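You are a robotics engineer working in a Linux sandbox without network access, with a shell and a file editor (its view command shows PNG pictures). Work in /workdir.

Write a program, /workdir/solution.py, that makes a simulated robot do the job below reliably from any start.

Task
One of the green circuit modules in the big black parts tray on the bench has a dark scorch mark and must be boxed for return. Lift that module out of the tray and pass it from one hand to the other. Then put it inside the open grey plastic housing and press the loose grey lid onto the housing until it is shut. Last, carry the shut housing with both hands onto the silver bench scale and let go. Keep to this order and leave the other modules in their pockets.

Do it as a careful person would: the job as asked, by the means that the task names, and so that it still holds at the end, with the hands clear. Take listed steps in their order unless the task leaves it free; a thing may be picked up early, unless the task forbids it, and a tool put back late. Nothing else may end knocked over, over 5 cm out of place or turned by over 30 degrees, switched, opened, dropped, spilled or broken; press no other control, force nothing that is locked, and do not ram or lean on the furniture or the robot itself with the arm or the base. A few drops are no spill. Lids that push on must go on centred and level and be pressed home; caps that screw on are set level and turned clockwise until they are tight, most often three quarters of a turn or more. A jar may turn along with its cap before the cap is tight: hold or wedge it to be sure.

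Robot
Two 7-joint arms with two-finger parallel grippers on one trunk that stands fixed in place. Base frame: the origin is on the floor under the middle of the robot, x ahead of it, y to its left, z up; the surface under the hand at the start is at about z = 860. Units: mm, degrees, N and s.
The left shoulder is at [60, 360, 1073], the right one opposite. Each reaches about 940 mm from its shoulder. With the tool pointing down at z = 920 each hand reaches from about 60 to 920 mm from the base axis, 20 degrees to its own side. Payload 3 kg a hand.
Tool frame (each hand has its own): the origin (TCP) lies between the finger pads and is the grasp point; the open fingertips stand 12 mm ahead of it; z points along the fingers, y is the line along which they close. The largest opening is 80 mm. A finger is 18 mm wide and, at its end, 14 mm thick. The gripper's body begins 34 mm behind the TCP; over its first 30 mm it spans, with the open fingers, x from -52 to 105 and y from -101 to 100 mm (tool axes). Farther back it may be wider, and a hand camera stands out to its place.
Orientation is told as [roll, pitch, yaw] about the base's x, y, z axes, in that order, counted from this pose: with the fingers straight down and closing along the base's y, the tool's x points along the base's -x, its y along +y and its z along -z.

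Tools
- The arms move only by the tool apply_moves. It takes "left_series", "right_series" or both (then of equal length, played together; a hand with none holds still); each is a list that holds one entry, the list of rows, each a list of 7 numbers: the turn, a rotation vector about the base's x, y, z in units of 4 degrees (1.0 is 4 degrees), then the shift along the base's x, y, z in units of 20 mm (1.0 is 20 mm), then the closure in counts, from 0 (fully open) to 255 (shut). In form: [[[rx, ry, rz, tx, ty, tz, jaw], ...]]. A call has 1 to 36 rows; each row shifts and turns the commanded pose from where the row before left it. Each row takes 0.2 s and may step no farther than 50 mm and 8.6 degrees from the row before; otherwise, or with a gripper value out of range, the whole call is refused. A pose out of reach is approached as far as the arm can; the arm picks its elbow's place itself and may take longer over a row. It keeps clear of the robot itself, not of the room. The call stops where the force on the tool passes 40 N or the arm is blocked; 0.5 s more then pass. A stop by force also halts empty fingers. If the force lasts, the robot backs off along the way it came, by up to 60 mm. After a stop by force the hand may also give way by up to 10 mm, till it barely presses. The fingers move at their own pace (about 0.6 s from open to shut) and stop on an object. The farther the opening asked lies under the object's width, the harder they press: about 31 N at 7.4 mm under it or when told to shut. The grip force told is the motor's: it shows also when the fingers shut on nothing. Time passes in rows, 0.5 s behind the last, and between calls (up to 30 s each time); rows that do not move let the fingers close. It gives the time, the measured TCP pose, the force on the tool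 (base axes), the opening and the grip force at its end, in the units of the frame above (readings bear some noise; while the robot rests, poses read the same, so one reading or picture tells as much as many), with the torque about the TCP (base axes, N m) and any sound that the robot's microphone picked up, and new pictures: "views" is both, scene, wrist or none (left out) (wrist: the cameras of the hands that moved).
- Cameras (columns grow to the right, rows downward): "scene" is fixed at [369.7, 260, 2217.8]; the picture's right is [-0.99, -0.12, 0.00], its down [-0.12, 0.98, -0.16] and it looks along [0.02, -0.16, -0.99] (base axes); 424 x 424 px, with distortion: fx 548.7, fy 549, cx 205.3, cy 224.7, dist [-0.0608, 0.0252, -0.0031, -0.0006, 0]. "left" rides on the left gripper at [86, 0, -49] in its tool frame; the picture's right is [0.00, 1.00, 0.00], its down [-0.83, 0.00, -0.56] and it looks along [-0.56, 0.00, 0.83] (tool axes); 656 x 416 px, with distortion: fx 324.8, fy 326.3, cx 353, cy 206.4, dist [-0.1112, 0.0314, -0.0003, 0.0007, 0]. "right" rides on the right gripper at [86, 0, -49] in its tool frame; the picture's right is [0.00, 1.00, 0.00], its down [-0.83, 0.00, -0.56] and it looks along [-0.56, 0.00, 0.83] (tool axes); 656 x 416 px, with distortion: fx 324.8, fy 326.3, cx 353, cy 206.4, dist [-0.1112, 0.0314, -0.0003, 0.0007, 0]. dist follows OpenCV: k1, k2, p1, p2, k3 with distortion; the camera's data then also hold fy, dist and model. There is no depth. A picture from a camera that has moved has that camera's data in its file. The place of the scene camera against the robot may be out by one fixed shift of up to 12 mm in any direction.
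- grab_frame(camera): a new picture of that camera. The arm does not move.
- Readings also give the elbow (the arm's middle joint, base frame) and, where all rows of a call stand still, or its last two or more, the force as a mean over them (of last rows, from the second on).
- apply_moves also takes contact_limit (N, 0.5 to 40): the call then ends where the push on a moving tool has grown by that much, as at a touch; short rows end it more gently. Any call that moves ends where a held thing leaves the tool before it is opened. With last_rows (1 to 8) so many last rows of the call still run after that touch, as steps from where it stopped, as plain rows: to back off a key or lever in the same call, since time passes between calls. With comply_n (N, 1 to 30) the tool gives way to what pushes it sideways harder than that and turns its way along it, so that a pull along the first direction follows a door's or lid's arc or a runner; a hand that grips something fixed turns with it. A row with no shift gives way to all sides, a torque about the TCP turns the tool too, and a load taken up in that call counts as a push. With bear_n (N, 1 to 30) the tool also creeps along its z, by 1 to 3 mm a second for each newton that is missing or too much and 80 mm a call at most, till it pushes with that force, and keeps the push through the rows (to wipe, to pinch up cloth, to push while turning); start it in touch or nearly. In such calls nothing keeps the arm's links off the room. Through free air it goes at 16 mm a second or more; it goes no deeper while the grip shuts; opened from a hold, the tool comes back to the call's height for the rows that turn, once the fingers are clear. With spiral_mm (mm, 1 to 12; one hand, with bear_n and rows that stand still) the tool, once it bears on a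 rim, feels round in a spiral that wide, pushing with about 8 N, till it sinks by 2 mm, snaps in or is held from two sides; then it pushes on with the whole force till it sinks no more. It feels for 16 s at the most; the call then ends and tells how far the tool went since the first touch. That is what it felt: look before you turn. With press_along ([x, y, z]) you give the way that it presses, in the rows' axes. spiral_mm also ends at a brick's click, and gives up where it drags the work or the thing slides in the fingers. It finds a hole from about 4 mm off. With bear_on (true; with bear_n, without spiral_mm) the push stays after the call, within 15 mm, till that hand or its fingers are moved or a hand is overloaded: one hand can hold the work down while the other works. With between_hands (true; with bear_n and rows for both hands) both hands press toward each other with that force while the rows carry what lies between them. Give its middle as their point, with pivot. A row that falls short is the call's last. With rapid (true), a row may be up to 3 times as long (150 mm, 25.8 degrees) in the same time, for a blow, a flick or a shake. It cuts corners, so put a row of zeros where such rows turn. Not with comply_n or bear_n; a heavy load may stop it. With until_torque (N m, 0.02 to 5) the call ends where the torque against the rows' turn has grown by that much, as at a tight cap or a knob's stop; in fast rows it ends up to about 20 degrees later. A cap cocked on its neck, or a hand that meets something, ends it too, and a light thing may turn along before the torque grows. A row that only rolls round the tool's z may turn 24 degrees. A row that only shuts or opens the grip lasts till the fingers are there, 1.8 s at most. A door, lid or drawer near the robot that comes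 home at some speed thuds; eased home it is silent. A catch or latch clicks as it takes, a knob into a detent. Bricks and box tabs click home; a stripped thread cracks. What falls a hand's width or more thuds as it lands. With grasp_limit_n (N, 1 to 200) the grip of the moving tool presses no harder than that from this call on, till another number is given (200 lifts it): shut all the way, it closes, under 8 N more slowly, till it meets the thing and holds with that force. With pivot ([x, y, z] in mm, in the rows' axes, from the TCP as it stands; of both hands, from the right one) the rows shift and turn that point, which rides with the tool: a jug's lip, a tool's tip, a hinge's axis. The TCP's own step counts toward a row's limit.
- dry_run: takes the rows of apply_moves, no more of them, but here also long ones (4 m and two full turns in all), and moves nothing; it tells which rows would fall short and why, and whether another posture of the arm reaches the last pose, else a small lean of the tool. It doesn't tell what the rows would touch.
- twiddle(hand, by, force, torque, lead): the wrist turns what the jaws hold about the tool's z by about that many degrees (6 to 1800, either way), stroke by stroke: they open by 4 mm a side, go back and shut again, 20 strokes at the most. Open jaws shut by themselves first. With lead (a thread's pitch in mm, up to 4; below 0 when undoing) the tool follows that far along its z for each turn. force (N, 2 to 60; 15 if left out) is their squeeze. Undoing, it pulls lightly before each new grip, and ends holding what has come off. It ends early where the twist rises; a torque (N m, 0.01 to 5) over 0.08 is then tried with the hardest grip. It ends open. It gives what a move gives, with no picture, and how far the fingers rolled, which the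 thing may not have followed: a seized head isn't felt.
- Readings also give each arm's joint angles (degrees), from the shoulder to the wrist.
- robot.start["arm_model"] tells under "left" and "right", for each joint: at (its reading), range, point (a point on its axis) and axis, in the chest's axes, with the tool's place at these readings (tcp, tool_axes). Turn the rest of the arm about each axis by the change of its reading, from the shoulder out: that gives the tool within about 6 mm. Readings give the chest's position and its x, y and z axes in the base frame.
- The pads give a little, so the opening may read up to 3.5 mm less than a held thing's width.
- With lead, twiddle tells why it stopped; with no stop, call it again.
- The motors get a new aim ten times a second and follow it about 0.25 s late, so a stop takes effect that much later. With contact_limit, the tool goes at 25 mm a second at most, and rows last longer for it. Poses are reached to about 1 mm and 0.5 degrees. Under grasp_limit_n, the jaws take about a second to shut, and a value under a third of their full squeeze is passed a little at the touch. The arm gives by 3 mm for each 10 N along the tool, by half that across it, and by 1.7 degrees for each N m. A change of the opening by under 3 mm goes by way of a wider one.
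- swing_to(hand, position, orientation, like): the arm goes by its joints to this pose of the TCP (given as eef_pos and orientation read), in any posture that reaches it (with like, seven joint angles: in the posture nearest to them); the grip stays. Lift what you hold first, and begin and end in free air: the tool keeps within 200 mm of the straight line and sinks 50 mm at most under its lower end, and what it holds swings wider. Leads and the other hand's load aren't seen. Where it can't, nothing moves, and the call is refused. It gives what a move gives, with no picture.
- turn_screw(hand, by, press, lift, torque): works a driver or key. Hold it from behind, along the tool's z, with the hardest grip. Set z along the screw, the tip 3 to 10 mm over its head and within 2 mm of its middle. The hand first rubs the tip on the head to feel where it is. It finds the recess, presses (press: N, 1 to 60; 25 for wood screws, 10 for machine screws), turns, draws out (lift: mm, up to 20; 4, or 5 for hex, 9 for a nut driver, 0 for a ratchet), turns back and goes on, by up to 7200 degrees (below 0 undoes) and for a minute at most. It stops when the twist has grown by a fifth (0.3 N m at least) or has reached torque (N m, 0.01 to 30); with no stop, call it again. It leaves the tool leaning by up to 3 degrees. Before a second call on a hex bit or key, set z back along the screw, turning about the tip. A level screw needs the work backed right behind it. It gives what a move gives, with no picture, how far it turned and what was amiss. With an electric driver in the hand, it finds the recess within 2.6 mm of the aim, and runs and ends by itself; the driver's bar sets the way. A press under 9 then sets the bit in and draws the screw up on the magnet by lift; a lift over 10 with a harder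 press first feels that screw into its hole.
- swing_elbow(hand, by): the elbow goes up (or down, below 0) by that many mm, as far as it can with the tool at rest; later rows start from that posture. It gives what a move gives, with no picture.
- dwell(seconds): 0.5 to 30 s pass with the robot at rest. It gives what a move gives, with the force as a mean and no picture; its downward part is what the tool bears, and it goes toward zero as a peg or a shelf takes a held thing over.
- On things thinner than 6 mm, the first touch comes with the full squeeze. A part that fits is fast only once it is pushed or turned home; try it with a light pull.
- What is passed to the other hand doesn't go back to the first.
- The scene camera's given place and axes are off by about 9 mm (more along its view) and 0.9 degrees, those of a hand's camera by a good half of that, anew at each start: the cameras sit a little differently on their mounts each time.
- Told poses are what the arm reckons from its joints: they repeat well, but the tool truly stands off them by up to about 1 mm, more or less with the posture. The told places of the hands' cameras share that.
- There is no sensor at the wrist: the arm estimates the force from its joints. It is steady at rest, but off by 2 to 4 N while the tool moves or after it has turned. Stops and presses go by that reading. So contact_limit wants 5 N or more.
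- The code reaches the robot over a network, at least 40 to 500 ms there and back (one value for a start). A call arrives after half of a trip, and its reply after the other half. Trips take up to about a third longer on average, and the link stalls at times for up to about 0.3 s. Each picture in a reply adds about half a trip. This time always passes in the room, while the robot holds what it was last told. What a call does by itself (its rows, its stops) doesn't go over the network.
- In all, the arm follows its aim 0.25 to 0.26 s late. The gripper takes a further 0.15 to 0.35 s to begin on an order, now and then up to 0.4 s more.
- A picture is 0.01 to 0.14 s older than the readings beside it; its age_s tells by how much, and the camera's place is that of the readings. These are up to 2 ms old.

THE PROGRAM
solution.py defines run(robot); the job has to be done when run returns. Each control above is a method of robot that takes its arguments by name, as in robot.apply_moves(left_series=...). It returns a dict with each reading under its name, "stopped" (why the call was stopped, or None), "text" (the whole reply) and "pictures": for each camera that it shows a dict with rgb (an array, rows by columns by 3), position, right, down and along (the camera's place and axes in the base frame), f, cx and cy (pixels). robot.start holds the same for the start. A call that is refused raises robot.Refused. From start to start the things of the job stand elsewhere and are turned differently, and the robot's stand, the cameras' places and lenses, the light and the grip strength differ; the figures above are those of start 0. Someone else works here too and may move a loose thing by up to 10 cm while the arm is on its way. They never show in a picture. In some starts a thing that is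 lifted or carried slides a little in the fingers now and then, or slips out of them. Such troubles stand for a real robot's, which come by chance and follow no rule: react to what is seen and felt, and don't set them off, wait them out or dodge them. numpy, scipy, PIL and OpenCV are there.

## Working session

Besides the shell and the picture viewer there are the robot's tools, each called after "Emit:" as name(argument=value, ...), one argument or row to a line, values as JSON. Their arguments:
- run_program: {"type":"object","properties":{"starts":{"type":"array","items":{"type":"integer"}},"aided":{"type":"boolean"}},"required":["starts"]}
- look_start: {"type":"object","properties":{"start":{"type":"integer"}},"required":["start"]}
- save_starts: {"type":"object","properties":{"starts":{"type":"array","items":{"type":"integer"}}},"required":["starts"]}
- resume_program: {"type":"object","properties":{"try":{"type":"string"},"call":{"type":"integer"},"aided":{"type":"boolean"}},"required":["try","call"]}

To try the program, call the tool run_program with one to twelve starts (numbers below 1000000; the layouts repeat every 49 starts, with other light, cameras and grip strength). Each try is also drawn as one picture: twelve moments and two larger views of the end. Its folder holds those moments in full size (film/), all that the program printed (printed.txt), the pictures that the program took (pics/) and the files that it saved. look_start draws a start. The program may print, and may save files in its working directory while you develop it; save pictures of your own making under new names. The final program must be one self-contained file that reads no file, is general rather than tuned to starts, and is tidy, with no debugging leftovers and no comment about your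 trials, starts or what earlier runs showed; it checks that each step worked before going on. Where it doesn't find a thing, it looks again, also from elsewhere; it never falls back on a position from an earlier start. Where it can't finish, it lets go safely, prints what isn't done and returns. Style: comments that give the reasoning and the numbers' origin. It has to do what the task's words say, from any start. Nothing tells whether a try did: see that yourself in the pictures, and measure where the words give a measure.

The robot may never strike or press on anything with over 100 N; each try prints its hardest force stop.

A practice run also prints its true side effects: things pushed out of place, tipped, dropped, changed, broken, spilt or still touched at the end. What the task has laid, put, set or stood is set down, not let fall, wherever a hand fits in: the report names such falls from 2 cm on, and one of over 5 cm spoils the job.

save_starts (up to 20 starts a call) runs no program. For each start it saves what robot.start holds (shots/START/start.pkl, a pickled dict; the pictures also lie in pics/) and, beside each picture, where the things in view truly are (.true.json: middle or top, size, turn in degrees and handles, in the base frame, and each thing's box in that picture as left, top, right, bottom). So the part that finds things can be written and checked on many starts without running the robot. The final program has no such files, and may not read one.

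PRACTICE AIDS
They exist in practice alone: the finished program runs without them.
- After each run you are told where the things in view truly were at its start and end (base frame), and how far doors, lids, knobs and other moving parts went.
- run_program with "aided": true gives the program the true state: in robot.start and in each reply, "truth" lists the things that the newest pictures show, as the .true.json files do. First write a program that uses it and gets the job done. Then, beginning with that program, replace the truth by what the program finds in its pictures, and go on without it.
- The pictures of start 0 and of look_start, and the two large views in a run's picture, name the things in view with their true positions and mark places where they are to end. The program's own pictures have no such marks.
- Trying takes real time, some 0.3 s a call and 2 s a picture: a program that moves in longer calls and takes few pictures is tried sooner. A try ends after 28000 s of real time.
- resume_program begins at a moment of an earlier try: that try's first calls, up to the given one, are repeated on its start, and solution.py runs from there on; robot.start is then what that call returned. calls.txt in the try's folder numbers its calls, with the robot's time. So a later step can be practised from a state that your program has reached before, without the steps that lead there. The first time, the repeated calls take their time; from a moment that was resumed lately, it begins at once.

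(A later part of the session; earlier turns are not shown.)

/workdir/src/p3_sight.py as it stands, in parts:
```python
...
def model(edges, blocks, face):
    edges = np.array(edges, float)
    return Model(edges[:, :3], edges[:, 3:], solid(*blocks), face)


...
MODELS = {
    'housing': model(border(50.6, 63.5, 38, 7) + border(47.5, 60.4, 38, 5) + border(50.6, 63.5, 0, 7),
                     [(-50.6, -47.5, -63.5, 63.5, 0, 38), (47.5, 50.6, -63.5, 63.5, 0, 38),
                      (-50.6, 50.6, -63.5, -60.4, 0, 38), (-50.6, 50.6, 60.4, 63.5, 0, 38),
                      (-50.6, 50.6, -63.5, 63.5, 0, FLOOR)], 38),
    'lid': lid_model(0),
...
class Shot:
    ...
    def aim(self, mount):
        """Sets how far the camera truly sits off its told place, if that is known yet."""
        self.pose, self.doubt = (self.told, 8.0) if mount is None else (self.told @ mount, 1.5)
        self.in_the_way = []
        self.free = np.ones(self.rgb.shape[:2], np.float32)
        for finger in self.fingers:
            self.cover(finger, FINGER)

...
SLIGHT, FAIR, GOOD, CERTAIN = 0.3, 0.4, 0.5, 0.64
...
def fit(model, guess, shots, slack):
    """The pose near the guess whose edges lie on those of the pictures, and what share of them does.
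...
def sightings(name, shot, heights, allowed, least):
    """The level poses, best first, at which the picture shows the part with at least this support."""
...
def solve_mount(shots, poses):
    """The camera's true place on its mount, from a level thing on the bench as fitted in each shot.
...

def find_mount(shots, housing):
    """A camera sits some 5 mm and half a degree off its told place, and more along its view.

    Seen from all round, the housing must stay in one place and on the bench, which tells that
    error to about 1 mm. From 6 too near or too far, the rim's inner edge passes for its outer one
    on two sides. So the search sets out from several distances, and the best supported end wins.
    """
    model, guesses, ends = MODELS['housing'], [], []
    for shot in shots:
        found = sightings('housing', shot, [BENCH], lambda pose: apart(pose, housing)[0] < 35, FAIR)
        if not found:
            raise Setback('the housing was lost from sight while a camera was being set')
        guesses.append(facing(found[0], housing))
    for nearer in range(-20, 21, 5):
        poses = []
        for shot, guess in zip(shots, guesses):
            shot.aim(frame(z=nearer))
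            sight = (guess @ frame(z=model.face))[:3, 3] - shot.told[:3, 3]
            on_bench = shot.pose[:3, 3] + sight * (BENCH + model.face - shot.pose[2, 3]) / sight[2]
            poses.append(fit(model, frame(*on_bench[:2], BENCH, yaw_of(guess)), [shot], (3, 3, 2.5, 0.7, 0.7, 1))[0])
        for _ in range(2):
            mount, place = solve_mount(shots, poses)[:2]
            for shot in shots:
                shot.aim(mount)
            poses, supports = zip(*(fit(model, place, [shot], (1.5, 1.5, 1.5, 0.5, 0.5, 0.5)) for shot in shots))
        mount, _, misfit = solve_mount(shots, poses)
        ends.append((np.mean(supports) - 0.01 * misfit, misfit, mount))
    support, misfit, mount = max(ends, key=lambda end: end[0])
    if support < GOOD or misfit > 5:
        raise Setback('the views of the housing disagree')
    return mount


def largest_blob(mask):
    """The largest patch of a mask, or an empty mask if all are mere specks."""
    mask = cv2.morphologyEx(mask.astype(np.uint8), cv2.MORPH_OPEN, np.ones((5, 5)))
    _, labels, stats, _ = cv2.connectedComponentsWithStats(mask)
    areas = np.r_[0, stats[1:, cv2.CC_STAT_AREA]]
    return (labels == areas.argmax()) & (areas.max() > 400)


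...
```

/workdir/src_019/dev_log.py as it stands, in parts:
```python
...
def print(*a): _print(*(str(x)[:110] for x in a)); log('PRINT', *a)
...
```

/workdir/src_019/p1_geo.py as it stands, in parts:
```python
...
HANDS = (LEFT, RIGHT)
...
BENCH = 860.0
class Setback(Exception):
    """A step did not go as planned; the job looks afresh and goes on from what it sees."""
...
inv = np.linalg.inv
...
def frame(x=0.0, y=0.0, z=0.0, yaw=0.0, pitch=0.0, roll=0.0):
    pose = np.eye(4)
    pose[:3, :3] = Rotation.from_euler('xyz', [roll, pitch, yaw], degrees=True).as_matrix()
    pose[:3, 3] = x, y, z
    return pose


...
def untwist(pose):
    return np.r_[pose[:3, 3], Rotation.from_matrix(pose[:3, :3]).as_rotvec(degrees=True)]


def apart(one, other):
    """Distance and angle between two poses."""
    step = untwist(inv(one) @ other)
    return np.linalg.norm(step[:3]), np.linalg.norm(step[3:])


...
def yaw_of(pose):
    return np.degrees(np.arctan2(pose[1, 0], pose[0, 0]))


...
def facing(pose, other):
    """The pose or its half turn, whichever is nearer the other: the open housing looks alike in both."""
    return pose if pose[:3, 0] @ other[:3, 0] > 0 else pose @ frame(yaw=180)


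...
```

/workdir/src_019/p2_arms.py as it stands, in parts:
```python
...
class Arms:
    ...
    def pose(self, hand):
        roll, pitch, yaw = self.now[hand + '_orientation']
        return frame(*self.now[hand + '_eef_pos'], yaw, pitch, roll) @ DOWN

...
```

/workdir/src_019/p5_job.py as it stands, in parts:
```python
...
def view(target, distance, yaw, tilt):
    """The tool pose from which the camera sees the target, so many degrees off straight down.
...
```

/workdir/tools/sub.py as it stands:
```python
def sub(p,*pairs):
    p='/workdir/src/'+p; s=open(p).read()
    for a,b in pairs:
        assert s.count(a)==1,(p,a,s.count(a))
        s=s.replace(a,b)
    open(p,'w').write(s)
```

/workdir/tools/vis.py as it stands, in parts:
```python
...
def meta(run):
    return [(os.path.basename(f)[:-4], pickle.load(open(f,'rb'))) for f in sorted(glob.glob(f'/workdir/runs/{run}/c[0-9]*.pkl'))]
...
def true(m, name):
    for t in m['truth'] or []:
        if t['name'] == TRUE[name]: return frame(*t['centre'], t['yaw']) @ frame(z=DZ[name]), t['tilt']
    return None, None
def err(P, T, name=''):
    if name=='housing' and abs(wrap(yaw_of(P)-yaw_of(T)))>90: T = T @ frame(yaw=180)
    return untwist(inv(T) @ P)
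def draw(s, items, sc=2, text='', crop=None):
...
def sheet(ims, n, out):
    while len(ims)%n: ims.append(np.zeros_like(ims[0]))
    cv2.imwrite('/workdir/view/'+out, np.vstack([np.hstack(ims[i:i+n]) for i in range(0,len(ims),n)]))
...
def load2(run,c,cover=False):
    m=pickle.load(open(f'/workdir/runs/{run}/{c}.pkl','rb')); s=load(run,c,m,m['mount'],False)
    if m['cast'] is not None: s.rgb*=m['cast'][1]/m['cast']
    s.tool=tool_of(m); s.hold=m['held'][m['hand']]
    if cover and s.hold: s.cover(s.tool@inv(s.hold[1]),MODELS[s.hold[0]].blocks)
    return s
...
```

```bash
cd /workdir && cat > /tmp/t5.py <<'E'
import sys; sys.path.insert(0,'/workdir/tools')
from vis import *
run=sys.argv[1]; hand=sys.argv[2]
ims=[]
for c,m in meta(run):
    if m['hand']!=hand: continue
    s=load2(run,c); M=[mm['mount'] for cc,mm in meta(run) if mm['hand']==hand][-1]; s.aim(M)
    out=''
    for name in ('housing','scale','module'):
        T,tilt=true(m,name)
        if T is None or tilt>1: continue
        P,q=fit(MODELS[name],T,[s],(4,4,4,.7,.7,1))
        if q>.45: out+=f' {name} q{q:.2f} {(P[:3,3]-T[:3,3])} cam {(inv(s.pose)@P)[:3,3]-(inv(s.pose)@T)[:3,3]} d{np.linalg.norm(s.pose[:3,3]-T[:3,3]):.0f}'
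    print(c,m['where'][-22:],np.round(m['now'][hand+'_orientation']),out)
E
OMP_NUM_THREADS=1 python3 /tmp/t5.py 023_start191 left; grep -n "" runs/023_start191/log.txt | sed -n 1,40p | cut -c1-200
```

```text
c003 get_bearings.look_at [-0. 26.  0.]  housing q0.73 [-0.9 -5.2 -3.5] cam [-5.2 -1.4  3.3] d527 scale q0.72 [-3.3 -5.2  0.6] cam [-5.2 -3.2 -1.1] d501 module q0.62 [-2.2 -2.6  1.3] cam [-2.6 -2.  -1.6] d543
c005 locate.hunches.look_at [ 0. 26.  0.]  housing q0.77 [-2.1 -4.9 -1.5] cam [-4.9 -2.3  1.2] d457 scale q0.76 [-3.9 -6.8  2.2] cam [-6.8 -3.6 -2.7] d496 module q0.67 [-3.3 -3.6  2.3] cam [-3.6 -2.9 -2.7] d480
c007 earings.locate.look_at [ 0. 34. -0.]  housing q0.82 [-1.8 -5.2  0.2] cam [-5.2 -1.7 -0.2] d244 scale q0.69 [-2.2 -3.4 -3.1] cam [-3.5 -2.2  3.1] d378
c009 get_bearings.look_at [  0.  34. -40.]  housing q0.81 [-4.9 -4.   0.2] cam [-6.3 -1.2 -0.2] d241
c011 get_bearings.look_at [  0.  34. -80.]  housing q0.80 [-6.8 -0.3  0.4] cam [-6.8 -0.9 -0.4] d247
c013 get_bearings.look_at [   0.    9. -165.]  housing q0.80 [-2.8  5.6 -1.7] cam [-6.1  0.4  2.1] d285 scale q0.76 [-3.8  0.7 -0.3] cam [-1.7  3.   1.8] d385
c015 get_bearings.look_at [-0.  4.  0.]  housing q0.67 [-1.5 -5.3 -1.6] cam [-5.3 -2.1  0.6] d288 scale q0.80 [-2.5 -3.7 -3. ] cam [-3.7 -3.7  1.3] d392
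c033 locate.hunches.look_at [ 0. 26.  0.]  housing q0.75 [-2.3 -5.  -1.1] cam [-4.9 -2.5  0.8] d453 scale q0.76 [-3.9 -6.9  2.1] cam [-6.9 -3.6 -2.7] d498 module q0.66 [-3.5 -3.7  2.7] cam [-3.7 -3.1 -3.2] d473
c035 earings.locate.look_at [ 0. 34. -0.]  housing q0.81 [-0.2 -5.9 -2.4] cam [-5.9 -0.2  2.4] d418 scale q0.69 [-2.  -4.6  1.7] cam [-4.6 -2.  -1.7] d328
c037 locate.hunches.look_at [-0. -4.  0.]  module q0.64 [-4.4 -4.9  3.3] cam [-4.9 -1.4 -5.3] d380
c039 take_up.locate.look_at [ 0. 19. 30.]  scale q0.67 [ 2.4 -3.8 -3. ] cam [-4.5 -0.7  3. ] d424 module q0.65 [ 0.7 -4.7  2.2] cam [-4.5 -1.1 -2.6] d230
c042 pick.take_up.grasp [ -0. -14.   0.]  module q0.60 [-1.  -5.1  0.4] cam [-5.1 -0.4 -1. ] d188
c052 round_.look_at [ 0. 34. 30.]  housing q0.84 [ 1.1 -4.9  0.6] cam [-4.8 -1.6 -0.6] d329 scale q0.52 [ 0.5 -3.2 -1. ] cam [-3.  -1.2  1. ] d447
c054 round_.look_at [-0. -1. -0.]  housing q0.76 [-2.  -5.6 -1.5] cam [-5.6 -2.5  0.1] d283 scale q0.72 [-2.9 -4.3 -3. ] cam [-4.3 -4.2  0.8] d406
c056 round_.look_at [  0.  -1. -60.]  housing q0.87 [-6.4 -2.4 -0.3] cam [-6.7 -1.1 -0.4] d296
c058 round_.look_at [  -0.   -1. -120.]  housing q0.66 [-6.5  3.2 -1.6] cam [-7.2 -0.5  1.6] d327
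c060 round_.look_at [   0.   -1. -180.]  housing q0.61 [-1.7  4.9 -2.8] cam [-4.9 -0.2  3.3] d347 scale q0.72 [-1.6  5.4 -0.8] cam [-5.4  0.9  1.6] d470
c062 round_.look_at [ 0. -1. 60.]  housing q0.71 [ 3.4 -3.7 -1.6] cam [-4.8 -2.1  0.5] d306 scale q0.70 [ 2.  -6.  -0.9] cam [-4.7 -4.  -1.8] d494
c064 round_.look_at [-0. -1. 70.]  housing q0.66 [ 3.7 -2.7 -1.3] cam [-4.4 -1.9  0.4] d312 scale q0.53 [ 2.5 -3.8 -0.8] cam [-3.6 -2.7 -0.9] d504
1:1 t3 get_bearings.look_at.travel.park.move 10 r [420, -500, 1112] F[1, 2, 0] w79.9 J[2, -32, -20, 142, -11, 69, -12]  
2:2 t5 get_bearings.look_at.travel.move 4 l [480, 301, 1258] F[1, 0, 2] w79.9 J[3, -6, 3, 95, 3, 116, 7]  
3:3 PIC left get_bearings.look_at  | module ([734.0, 194.0, 924.0], 0.0, 0) | housing ([531.0, 119.0, 879.0], 31.0, 0) | scale ([482.0, 397.0, 869.0], 83.0, 0) | lid ([500.0, -180.0, 913.0], -90.0, 0)
4:4 t8 get_bearings.locate.hunches.look_at.travel.move 3 l [519, 193, 1219] F[0, -1, 1] w79.9 J[8, 4, 9, 89, 7, 112, 18]  
5:5 PIC left get_bearings.locate.hunches.look_at  
6:    spot housing 1 q0.77 err [ 2.4 -6.8 -9.1] yaw 0.4 tilt 0.2/0 cpu 1
7:6 t12 get_bearings.locate.look_at.travel.move 6 l [587, 123, 1008] F[0, 0, 2] w79.9 J[12, 30, 10, 85, 7, 98, 21]  
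8:7 PIC left get_bearings.locate.look_at  
9:    spot housing 1 q0.82 err [ 3.2 -6.6 -6.9] yaw 0.4 tilt 0.3/0 cpu 0
10:8 t16 get_bearings.look_at.travel.move 9 l [572, 83, 1005] F[-1, 5, 2] w79.9 J[19, 33, 15, 81, -11, 102, -4]  
11:9 PIC left get_bearings.look_at  
12:10 t20 get_bearings.look_at.travel.move 9 l [536, 61, 1011] F[-1, 6, 0] w79.9 J[22, 22, 21, 98, -27, 90, -30]  
13:11 PIC left get_bearings.look_at  
14:12 t25 get_bearings.look_at.travel.move 16 l [532, 126, 1064] F[-3, 9, -3] w79.9 J[8, -7, 20, 129, -5, 51, -134]  
15:13 PIC left get_bearings.look_at  
16:14 t31 get_bearings.look_at.travel.move 24 l [501, 123, 1061] F[0, -1, 0] w79.9 J[1, -6, 26, 126, 5, 63, 25]  
17:15 PIC left get_bearings.look_at  
18:16 t49 get_bearings.locate.look_at.travel.park.move 10 l [420, 531, 1112] F[2, 0, 1] w79.9 J[-18, -28, -7, 141, -3, 67, -23]  
19:17 t54 get_bearings.locate.look_at.travel.move 14 r [579, 92, 1013] F[0, 2, -1] w79.9 J[27, 39, 8, 72, 25, 86, 59]  
20:18 PIC right get_bearings.locate.look_at  
21:    spot housing 1 q0.81 err [6.  1.7 4.6] yaw -0.1 tilt 0.2/0 cpu 0
22:19 t59 get_bearings.look_at.travel.move 14 r [549, 134, 1024] F[2, 2, 2] w79.9 J[39, 48, 12, 52, -6, 100, 8]  
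23:20 PIC right get_bearings.look_at  
24:21 t64 get_bearings.look_at.travel.move 14 r [506, 173, 1024] F[1, 1, 2] w79.9 J[51, 47, 13, 56, -35, 101, -48]  
25:22 PIC right get_bearings.look_at  
26:23 t68 get_bearings.look_at.travel.move 12 r [534, 114, 1075] F[2, 2, 0] w79.9 J[23, 21, 28, 93, -20, 65, -108]  
27:24 PIC right get_bearings.look_at  
28:25 t74 get_bearings.look_at.travel.move 24 r [503, 113, 1075] F[0, 0, 0] w79.9 J[36, 19, 11, 92, -1, 72, 48]  
29:26 PIC right get_bearings.look_at  
30:27 t89 get_bearings.locate.hunches.look_at.travel.move 6 r [531, -94, 1217] F[0, 2, 0] w79.9 J[20, 14, 5, 77, 10, 113, 28]  
31:28 PIC right get_bearings.locate.hunches.look_at  
32:    spot lid 1 q0.74 err [ 0.6 -1.6 -0.1] yaw -0.0 tilt 0.2/0 cpu 0
33:29 t92 get_bearings.locate.look_at.travel.move 5 r [505, -181, 1054] F[2, 0, 0] w79.9 J[18, -6, 3, 126, 4, 68, 19]  
34:30 PIC right get_bearings.locate.look_at  
35:    spot lid 1 q0.76 err [ 0.4 -0.4  0.2] yaw -0.2 tilt 0.0/0 cpu 0
36:31 t96 get_bearings.locate.hunches.look_at.travel.park.move 8 r [420, -500, 1112] F[1, 1, 1] w79.9 J[2, -32, -21, 142, -12, 69, -11]  
37:32 t99 get_bearings.locate.hunches.look_at.travel.move 9 l [531, 186, 1218] F[0, 0, 2] w79.9 J[0, 7, 19, 86, 6, 112, 20]  
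38:33 PIC left get_bearings.locate.hunches.look_at  
39:    spot scale 1 q0.76 err [-7.1  3.2  1.5] yaw 0.6 tilt 0.4/0 cpu 1
40:34 t103 get_bearings.locate.look_at.travel.move 6 l [548, 389, 1091] F[1, 0, 3] w79.9 J[-11, 12, 9, 99, -3, 104, -1]  
```

```bash
cd /workdir && cat > /tmp/t6.py <<'E'
import sys; sys.path.insert(0,'/workdir/tools')
from vis import *
run=sys.argv[1]; hand=sys.argv[2]
A=meta(run); L=[(c,m) for c,m in A if m['where']=='get_bearings.look_at' and m['hand']==hand and 'housing' in m['at']][:4]
shots=[load2(run,c) for c,m in L]; H=shots[0].m['at']['housing']; T,_=true(shots[0].m,'housing'); model=MODELS['housing']
for s in shots: s.aim(None)
guesses=[];ims=[]
for shot in shots:
    found = sightings('housing', shot, [BENCH], lambda pose: apart(pose, H)[0] < 35, FAIR)
    print([(err(f,T,'housing')) for f in found]); guesses.append(facing(found[0],H)); ims.append(draw(shot,[(model,found[0],(0,0,255))],2,crop=(640,600)))
for nearer in range(-20, 21, 5):
        poses = []
        for shot, guess in zip(shots, guesses):
            shot.aim(frame(z=nearer))
            sight = (guess @ frame(z=model.face))[:3, 3] - shot.told[:3, 3]
            on_bench = shot.pose[:3, 3] + sight * (BENCH + model.face - shot.pose[2, 3]) / sight[2]
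            poses.append(fit(model, frame(*on_bench[:2], BENCH, yaw_of(guess)), [shot], (3, 3, 2.5, 0.7, 0.7, 1))[0])
        m0=solve_mount(shots, poses)
        for _ in range(2):
            mount, place = solve_mount(shots, poses)[:2]
            for shot in shots:
                shot.aim(mount)
            poses, supports = zip(*(fit(model, place, [shot], (1.5, 1.5, 1.5, 0.5, 0.5, 0.5)) for shot in shots))
        mount, place, misfit = solve_mount(shots, poses)
        print(nearer,untwist(m0[0]),'%.1f'%m0[2],'->',untwist(mount),np.round(supports,2).tolist(),'%.1f'%misfit,err(place,T,'housing'))
sheet(ims,4,'a.png')
E
rm -f view/*.png; OMP_NUM_THREADS=1 python3 /tmp/t6.py 023_start191 left;  OMP_NUM_THREADS=1 python3 /tmp/t6.py 023_start186 left
```

```text
[array([-0.9, -6.3, -6.9, -0. , -0.1,  0.4])]
[array([-4.2, -4.1, -6.8,  0. ,  0.1,  0.4])]
[array([ 12.3,  12.8,   6.6,   0.8,  -0.8, -89.5])]
[array([-0.4, -4.5, -9.6, -0.3, -0.2,  0.5])]
-20 [-13.6   6.6 -16.7   0.2   0.1   0.1] 599.5 -> [-11.5   7.2 -15.3   0.1   0.    0.2] [0.68, 0.38, 0.27, 0.63] 3.3 [6.1 4.4 0.  0.  0.  0.2]
-15 [-13.5   5.3 -13.3   0.1  -0.   -0.1] 600.2 -> [-13.6   4.7 -13.2   0.1  -0.1   0. ] [0.69, 0.35, 0.14, 0.68] 4.2 [8.8 4.  0.  0.  0.  0.4]
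-10 [-11.6   4.   -7.7   0.1  -0.1  -0.1] 599.9 -> [-8.6  4.6 -7.3  0.  -0.2 -0.1] [0.8, 0.52, 0.3, 0.67] 4.3 [6.1 1.4 0.  0.  0.  0.5]
-5 [-12.6   4.5  -7.1   0.1  -0.1  -0.2] 600.5 -> [-9.7  5.6 -7.1  0.  -0.1 -0.1] [0.8, 0.53, 0.3, 0.67] 5.6 [7.1 3.  0.  0.  0.  0.5]
0 [-11.4   3.2  -5.6   0.1  -0.   -0. ] 599.8 -> [-8.9  4.6 -7.1  0.  -0.1 -0.2] [0.8, 0.52, 0.31, 0.67] 4.0 [6.1 1.4 0.  0.  0.  0.5]
5 [-10.7   2.5  -0.4   0.2  -0.1   0. ] 599.0 -> [-8.8  4.1 -0.5  0.1 -0.2  0.1] [0.62, 0.39, 0.29, 0.53] 2.4 [7.9 2.1 0.  0.  0.  0.2]
10 [-10.9   2.3   1.2   0.1  -0.    0.1] 599.1 -> [-10.4   2.8  -0.8   0.1  -0.1   0.1] [0.61, 0.38, 0.14, 0.53] 2.9 [9.2 1.7 0.  0.  0.  0.3]
15 [-10.7  -4.2  12.3   0.3  -0.   -0.2] 599.3 -> [-10.   -4.9  11.4   0.2  -0.1  -0.2] [0.47, 0.24, 0.08, 0.32] 4.5 [8.3 0.5 0.  0.  0.  0.5]
20 [-9.5 -5.  16.2  0.1  0.  -0.2] 600.1 -> [-8.5 -3.3 15.9  0.2 -0.1 -0.1] [0.46, 0.27, 0.24, 0.28] 3.7 [5.2 1.5 0.  0.  0.  0.5]
[array([ -2.9,   3.2, -10.8,   0.2,   0.3,   0.7])]
[array([ -0.6,   4.4, -11.3,   0.1,   0.2,   0.8])]
[array([-23.1, -11.7,   6.4,   0.3,   0.7, -89.1]), array([ 22.6,  11. ,  -1.1,  -0.4,  -0.6, -89.1]), array([-12.6,  10.9,   4.8,  -0.6,  -0.8, -89.3]), array([ 12.6, -10.9,   4.8,   0.6,   0.8, -89.3]), array([  6.8,  22.1, -10.4,  -0.3,  -0.1,   4.4])]
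[array([ -4.7,   6.1, -10.2,   0.1,   0.1,   0.9])]
-20 [-11.6   9.5 -17.3   0.2  -0.   -0. ] 598.9 -> [ -9.9   9.6 -17.5   0.2  -0.2  -0.1] [0.67, 0.37, 0.11, 0.67] 4.1 [8.7 5.4 0.  0.  0.  0.9]
-15 [-11.3   8.9 -11.3   0.2  -0.1  -0.1] 599.1 -> [-10.9   8.1 -11.1  -0.   -0.3   0. ] [0.75, 0.36, 0.1, 0.32] 2.7 [10.6  2.9  0.   0.   0.   0.8]
-10 [-10.8   6.2 -10.4   0.   -0.2  -0.1] 600.1 -> [ -7.8   3.7 -10.9  -0.1  -0.5   0. ] [0.74, 0.54, 0.13, 0.52] 2.5 [6.7 0.8 0.  0.  0.  0.7]
-5 [-10.9   8.3 -10.1   0.1  -0.2  -0. ] 599.0 -> [ -9.8   7.3 -11.    0.1  -0.4   0. ] [0.74, 0.36, 0.1, 0.5] 4.6 [10.   4.4  0.   0.   0.   0.7]
0 [-11.2   5.1  -3.1   0.   -0.2  -0.1] 599.3 -> [-11.9   4.5  -3.3  -0.   -0.3  -0. ] [0.47, 0.3, 0.12, 0.54] 5.3 [9.6 2.3 0.  0.  0.  0.7]
5 [-12.6   5.9  -1.7   0.1  -0.1  -0.1] 599.2 -> [-12.7   4.7  -3.2  -0.   -0.2   0. ] [0.47, 0.37, 0.12, 0.44] 3.6 [9.9 2.3 0.  0.  0.  0.8]
10 [-14.4   2.6   7.5   0.1  -0.1  -0.1] 599.3 -> [-12.8   1.    7.2   0.   -0.3  -0.1] [0.44, 0.39, 0.16, 0.37] 4.6 [9.8 0.  0.  0.  0.  0.8]
15 [-12.9  -0.5  12.4   0.1  -0.1   0. ] 599.2 -> [-9.7 -0.8 11.7  0.1 -0.2 -0.1] [0.44, 0.39, 0.17, 0.39] 5.5 [10.7  4.3  0.   0.   0.   0.8]
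20 [-8.5 -0.5 18.2  0.3  0.1  0.2] 598.1 -> [-7.6 -0.4 17.3  0.2 -0.1  0.1] [0.42, 0.41, 0.31, 0.39] 4.1 [-2.4  5.8  0.   0.   0.   0.6]
```

View /workdir/view/a.png

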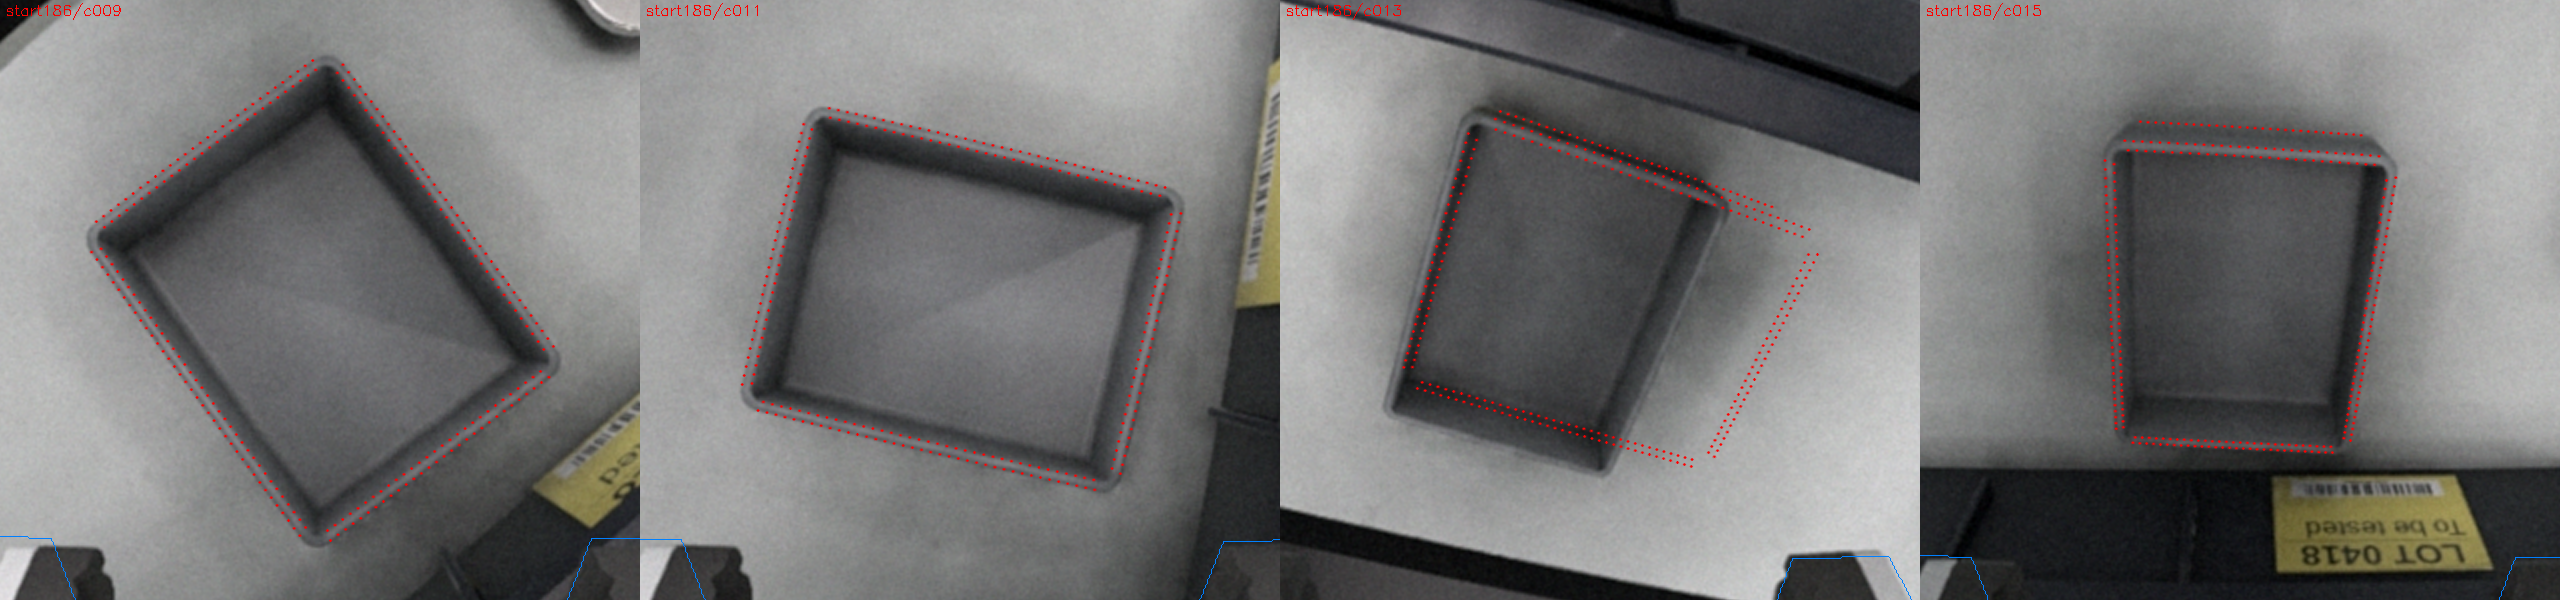

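```bash
cd /workdir && python3 - <<'E'
import sys; sys.path.insert(0,'tools')
from sub import sub
s=open('src/p3_sight.py').read()
a=s.index('def find_mount'); b=s.index('def largest_blob')
s=s[:a]+'''def find_mount(shots, housing):
    """A camera sits some 5 mm and half a degree off its told place, and more along its view.

    Seen from all round, the housing must stay in one place and on the bench, which tells that
    error to about 1 mm. The views are taken in one by one, each looked into where those before it
    put the housing. From 6 too near or too far, the rim's inner edge passes for its outer one on
    two sides. So the search sets out from several distances, and the best supported end wins.
    """
    ends = []
    for nearer in range(-20, 21, 5):
        mount, place = frame(z=nearer), frame(*housing[:2, 3], BENCH, yaw_of(housing))
        for count in range(1, len(shots) + 2):
            slack = (4, 4, 2.5, 0.7, 0.7, 1) if count <= len(shots) else (1.5, 1.5, 1.5, 0.5, 0.5, 0.5)
            for shot in shots:
                shot.aim(mount)
            poses, supports = zip(*(fit(MODELS['housing'], place, [shot], slack) for shot in shots[:count]))
            mount, place, misfit = solve_mount(shots[:count], poses)
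        ends.append((np.mean(supports) - 0.01 * misfit, min(supports), misfit, mount))
    _, support, misfit, mount = max(ends, key=lambda end: end[0])
    if support < FAIR or misfit > 4:
        raise Setback('the views of the housing disagree')
    return mount


'''+s[b:]
open('src/p3_sight.py','w').write(s)
E
cat > tools/calib.py <<'E'
import sys; sys.path.insert(0,'/workdir/tools')
from vis import *
import builtins
def cal(run,hand):
    A=[(c,m) for c,m in meta(run) if m['hand']==hand]
    I=[i for i,(c,m) in enumerate(A) if m['where']=='get_bearings.look_at' and 'housing' in m['at'] and m['now'][hand+'_eef_pos'][2]<1200]
    if not I: return None,None
    n=5 if int(run[:3])>23 else 4; I=I[:n]
    if n==4: I=[I[0]-1]+I[:2]+I[3:]+I[2:3]
    return [load2(run,A[i][0]) for i in I],A[-1][1]['mount']
E=[]
def max(x,*a,**k):
    if 'key' in k and isinstance(x,list) and len(x[0])==4: E[:]=x
    return builtins.max(x,*a,**k)
import vis; vis.max=max
runs=sorted(os.path.basename(d) for p in sys.argv[2:] for d in glob.glob('/workdir/runs/'+p))
for run in runs[int(sys.argv[1])::2]:
  for hand in HANDS:
    shots,old=cal(run,hand)
    if not shots: continue
    T,_=true(shots[0].m,'housing'); H=shots[1].m['at']['housing']
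    for s in shots: s.aim(None)
    t=time.process_time()
    try: M=find_mount(shots,H)
    except Setback as e: print(run,hand,'FAIL',e,builtins.max(E,key=lambda e:e[0])[:3]); continue
    t=time.process_time()-t
    errs=[]
    for s in shots:
        s.aim(M); errs.append(err(fit(MODELS['housing'],T,[s],(2,2,3,.7,.7,1))[0],T)[:3])
    d=untwist(inv(old)@M) if old is not None else np.zeros(6)
    best=builtins.max(E,key=lambda e:e[0]); rival=[e[0] for e in E if apart(e[3],M)[0]>2.5]
    flag=np.abs(d[:3]).max()>1.5 or np.abs(errs).max()>2 or (rival and best[0]-builtins.max(rival)<0.03) or best[2]>3 or best[1]<0.52
    print('!' if flag else ' ',run[:3]+run[9:],hand[0],untwist(M)[:3],'vs old',d[:3],'err',np.abs(errs).max(0),'q%.2f min%.2f mis%.1f rival %.2f hits %d t%.0f'%(*best[:3],builtins.max(rival+[0]),9-len(rival),t),flush=True)
E
export OMP_NUM_THREADS=1; (timeout 570 python3 tools/calib.py 0 '023_*' '019_*' >/tmp/o0.txt & timeout 570 python3 tools/calib.py 1 '023_*' '019_*' >/tmp/o1.txt; wait); cat /tmp/o0.txt /tmp/o1.txt
```

```text
  019111 l [ 3.6 -4.7 -2.3] vs old [ 0.1  0.1 -0. ] err [1.6 0.5 1.2] q0.77 min0.68 mis1.7 rival 0.53 hits 8 t20
  019111 r [ 1.5 -1.  -7.2] vs old [0.2 0.  0.1] err [0.6 0.7 1.4] q0.82 min0.82 mis1.8 rival 0.40 hits 7 t20
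  019115 l [  0.    6.9 -14.6] vs old [ 0.2 -0.1  0.3] err [0.6 0.5 1.3] q0.81 min0.77 mis1.7 rival 0.39 hits 6 t19
  019115 r [ 0.7 -1.1  0.5] vs old [ 0.5 -0.5  0.2] err [0.8 0.5 0.7] q0.73 min0.67 mis1.0 rival 0.54 hits 6 t18
  019176 l [-0.7  5.  -7.7] vs old [0.1 0.1 0.1] err [1.3 0.3 1.4] q0.81 min0.79 mis1.7 rival 0.40 hits 7 t20
  019176 r [2.4 1.1 0.8] vs old [ 0.7 -0.3  0.3] err [0.9 0.6 1.4] q0.79 min0.79 mis1.7 rival 0.62 hits 7 t20
  019178 l [  1.5   1.1 -17.4] vs old [-0.3  0.7 -0.2] err [0.7 0.3 0.5] q0.75 min0.69 mis1.9 rival 0.37 hits 5 t20
  019178 r [ 6.2  5.6 -0.4] vs old [0.8 0.4 0.2] err [0.4 0.7 1.2] q0.77 min0.71 mis1.6 rival 0.53 hits 7 t22
  019180 l [-0.  -0.3  4.9] vs old [ 0.2 -0.   0.2] err [0.9 1.4 1.1] q0.77 min0.72 mis1.4 rival 0.54 hits 6 t20
  019180 r [ 0.9  0.1 -2.4] vs old [-0.1 -0.1  0.1] err [0.6 0.9 0.4] q0.82 min0.78 mis1.6 rival 0.59 hits 7 t20
  019182 l [-2.4  1.6 -1.8] vs old [0.1 0.1 0.1] err [1.5 0.6 1.4] q0.81 min0.74 mis1.4 rival 0.56 hits 7 t19
  019182 r [ 0.  -2.9 -2.4] vs old [ 0.3 -0.4  0.3] err [0.6 0.4 1.2] q0.82 min0.82 mis1.3 rival 0.61 hits 6 t18
  023185 l [-1.1  0.2  3.5] vs old [ 0.5 -0.1 -0. ] err [0.5 1.7 1.7] q0.80 min0.76 mis1.4 rival 0.61 hits 7 t17
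  023185 r [0.3 2.6 2.3] vs old [0.1 0.9 0.2] err [1.  0.9 1.1] q0.78 min0.76 mis1.3 rival 0.52 hits 7 t21
  023188 l [-2.1 -2.8  6.3] vs old [-0.4  0.1  0.2] err [0.7 1.8 1.5] q0.77 min0.71 mis1.9 rival 0.54 hits 6 t21
  023188 r [-0.5  3.2 -5.2] vs old [-0.3 -0.1  0. ] err [0.6 1.  1. ] q0.82 min0.78 mis1.1 rival 0.58 hits 6 t20
  023190 l [ 1.2 -1.7 -6.3] vs old [ 0.3 -0.6 -0.1] err [0.6 0.6 0.8] q0.80 min0.77 mis1.1 rival 0.62 hits 7 t20
! 023190 r [ 1.  -0.2  6.2] vs old [-0.2 -0.6  0.2] err [0.7 2.  1. ] q0.78 min0.76 mis1.3 rival 0.62 hits 6 t20
  023192 l [ 1.1  0.7 -2. ] vs old [-0.   0.1 -0. ] err [0.2 1.5 0.7] q0.83 min0.80 mis0.9 rival 0.63 hits 6 t20
  023192 r [ 6.6  3.6 -3.9] vs old [-0.2  0.2  0. ] err [1.4 1.5 0.2] q0.85 min0.82 mis1.7 rival 0.69 hits 6 t21
  023195 l [-4.4  0.3  5.6] vs old [ 0.4 -0.9  0. ] err [1.2 1.1 1.1] q0.79 min0.75 mis1.3 rival 0.59 hits 6 t22
  023195 r [-2.3  0.6  2.2] vs old [0.4 0.1 0.1] err [1.  0.4 0.8] q0.81 min0.80 mis1.1 rival 0.59 hits 7 t22
  023197 l [-1.5 -2.5  2.4] vs old [0.  0.1 0.3] err [1.  0.9 0.7] q0.81 min0.75 mis0.8 rival 0.64 hits 6 t17
  023197 r [ 1.3  5.7 -8.7] vs old [0.2 0.4 0.2] err [0.7 0.5 0.9] q0.82 min0.80 mis1.5 rival 0.40 hits 7 t17
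  019113 l [ 1.9  8.3 -9.7] vs old [-1.  -0.3  0.2] err [1.2 1.2 1.5] q0.79 min0.77 mis2.1 rival 0.64 hits 6 t18
  019113 r [-1.1 -1.4 12.4] vs old [-0.   0.4  0. ] err [0.6 0.6 0.8] q0.78 min0.77 mis1.4 rival 0.50 hits 5 t23
  019123 l [0.4 3.4 2.5] vs old [ 0.2 -0.2 -0.3] err [0.7 0.6 0.8] q0.79 min0.78 mis0.9 rival 0.60 hits 6 t23
  019123 r [-1.9 -3.6  5.5] vs old [ 0.1  0.3 -0. ] err [0.8 0.3 0.6] q0.80 min0.78 mis0.9 rival 0.51 hits 7 t21
  019177 l [-5.3 -1.9 -5.8] vs old [0.6 0.1 0. ] err [0.2 1.8 1.3] q0.85 min0.81 mis1.5 rival 0.61 hits 6 t18
  019177 r [ 1.3  5.8 -3.6] vs old [-0.2 -0.2  0.2] err [0.5 1.9 0.9] q0.81 min0.79 mis1.4 rival 0.57 hits 7 t17
  019179 l [ 3.7 -0.7  8.5] vs old [0.2 0.4 0.1] err [1.6 0.5 1. ] q0.73 min0.65 mis1.4 rival 0.53 hits 6 t17
  019179 r [  1.5   2.3 -11. ] vs old [ 0.9  0.4 -0.1] err [1.  0.6 0.9] q0.80 min0.72 mis1.2 rival 0.64 hits 6 t21
  019181 l [ 4.3 -0.6 -0.4] vs old [0.1 0.  0.1] err [0.5 1.2 1.3] q0.80 min0.73 mis1.6 rival 0.61 hits 7 t20
  019181 r [-1.3 -0.1 -3.1] vs old [ 0.2 -0.3 -0. ] err [0.3 0.4 1.1] q0.84 min0.82 mis1.4 rival 0.61 hits 7 t19
  019184 l [ -3.9  -1.2 -11.1] vs old [ 0.1 -0.3 -0. ] err [0.3 0.5 0.5] q0.78 min0.72 mis1.2 rival 0.34 hits 7 t19
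  019184 r [ 1.5 -3.8  0. ] vs old [ 0.3 -0.3  0.1] err [0.8 1.4 0.6] q0.73 min0.63 mis1.1 rival 0.52 hits 7 t19
  023186 l [ -2.7   0.4 -11.4] vs old [0. 0. 0.] err [0.3 0.7 1. ] q0.74 min0.71 mis1.3 rival 0.64 hits 5 t18
  023189 l [3.2 3.1 2.8] vs old [ 0.5 -0.   0.2] err [1.9 0.3 1. ] q0.77 min0.68 mis1.8 rival 0.54 hits 6 t21
  023189 r [-2.2  2.3 -7.5] vs old [0.1 0.3 0.1] err [0.9 0.3 0.9] q0.81 min0.77 mis1.1 rival 0.46 hits 7 t21
! 023191 l [-3.   4.5 -7.4] vs old [ 5.9 -0.1 -0.3] err [1.3 1.  1.2] q0.76 min0.67 mis1.5 rival 0.64 hits 4 t21
  023191 r [ 5.9 -0.6  3.3] vs old [ 0.7 -0.7  0.2] err [0.8 0.4 1.1] q0.79 min0.76 mis1.5 rival 0.58 hits 7 t20
  023193 l [-1.6  5.9  3.3] vs old [-0.7 -0.5  0.1] err [0.1 1.4 1.4] q0.75 min0.70 mis1.9 rival 0.53 hits 6 t20
  023193 r [ 5.  -4.3 -6.1] vs old [ 0.1 -0.4  0.2] err [0.9 0.6 1.3] q0.80 min0.81 mis1.6 rival 0.55 hits 7 t22
  023196 l [ -3.7  -4.5 -10. ] vs old [ 0.2 -1.   0.1] err [0.4 1.8 1.4] q0.83 min0.79 mis1.6 rival 0.39 hits 7 t21
  023196 r [ 2.2 -2.8  1.2] vs old [-0.2 -0.4  0.2] err [0.5 1.1 0.7] q0.81 min0.77 mis1.0 rival 0.56 hits 7 t18
  023198 l [  2.7  -1.  -14.6] vs old [-0.2 -0.2  0.4] err [0.5 1.4 2. ] q0.76 min0.69 mis2.6 rival 0.60 hits 5 t22
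  023198 r [ 0.1 -1.3  1.3] vs old [-0.2  0.9 -0. ] err [0.5 1.1 0.6] q0.81 min0.75 mis1.4 rival 0.60 hits 7 t17
```

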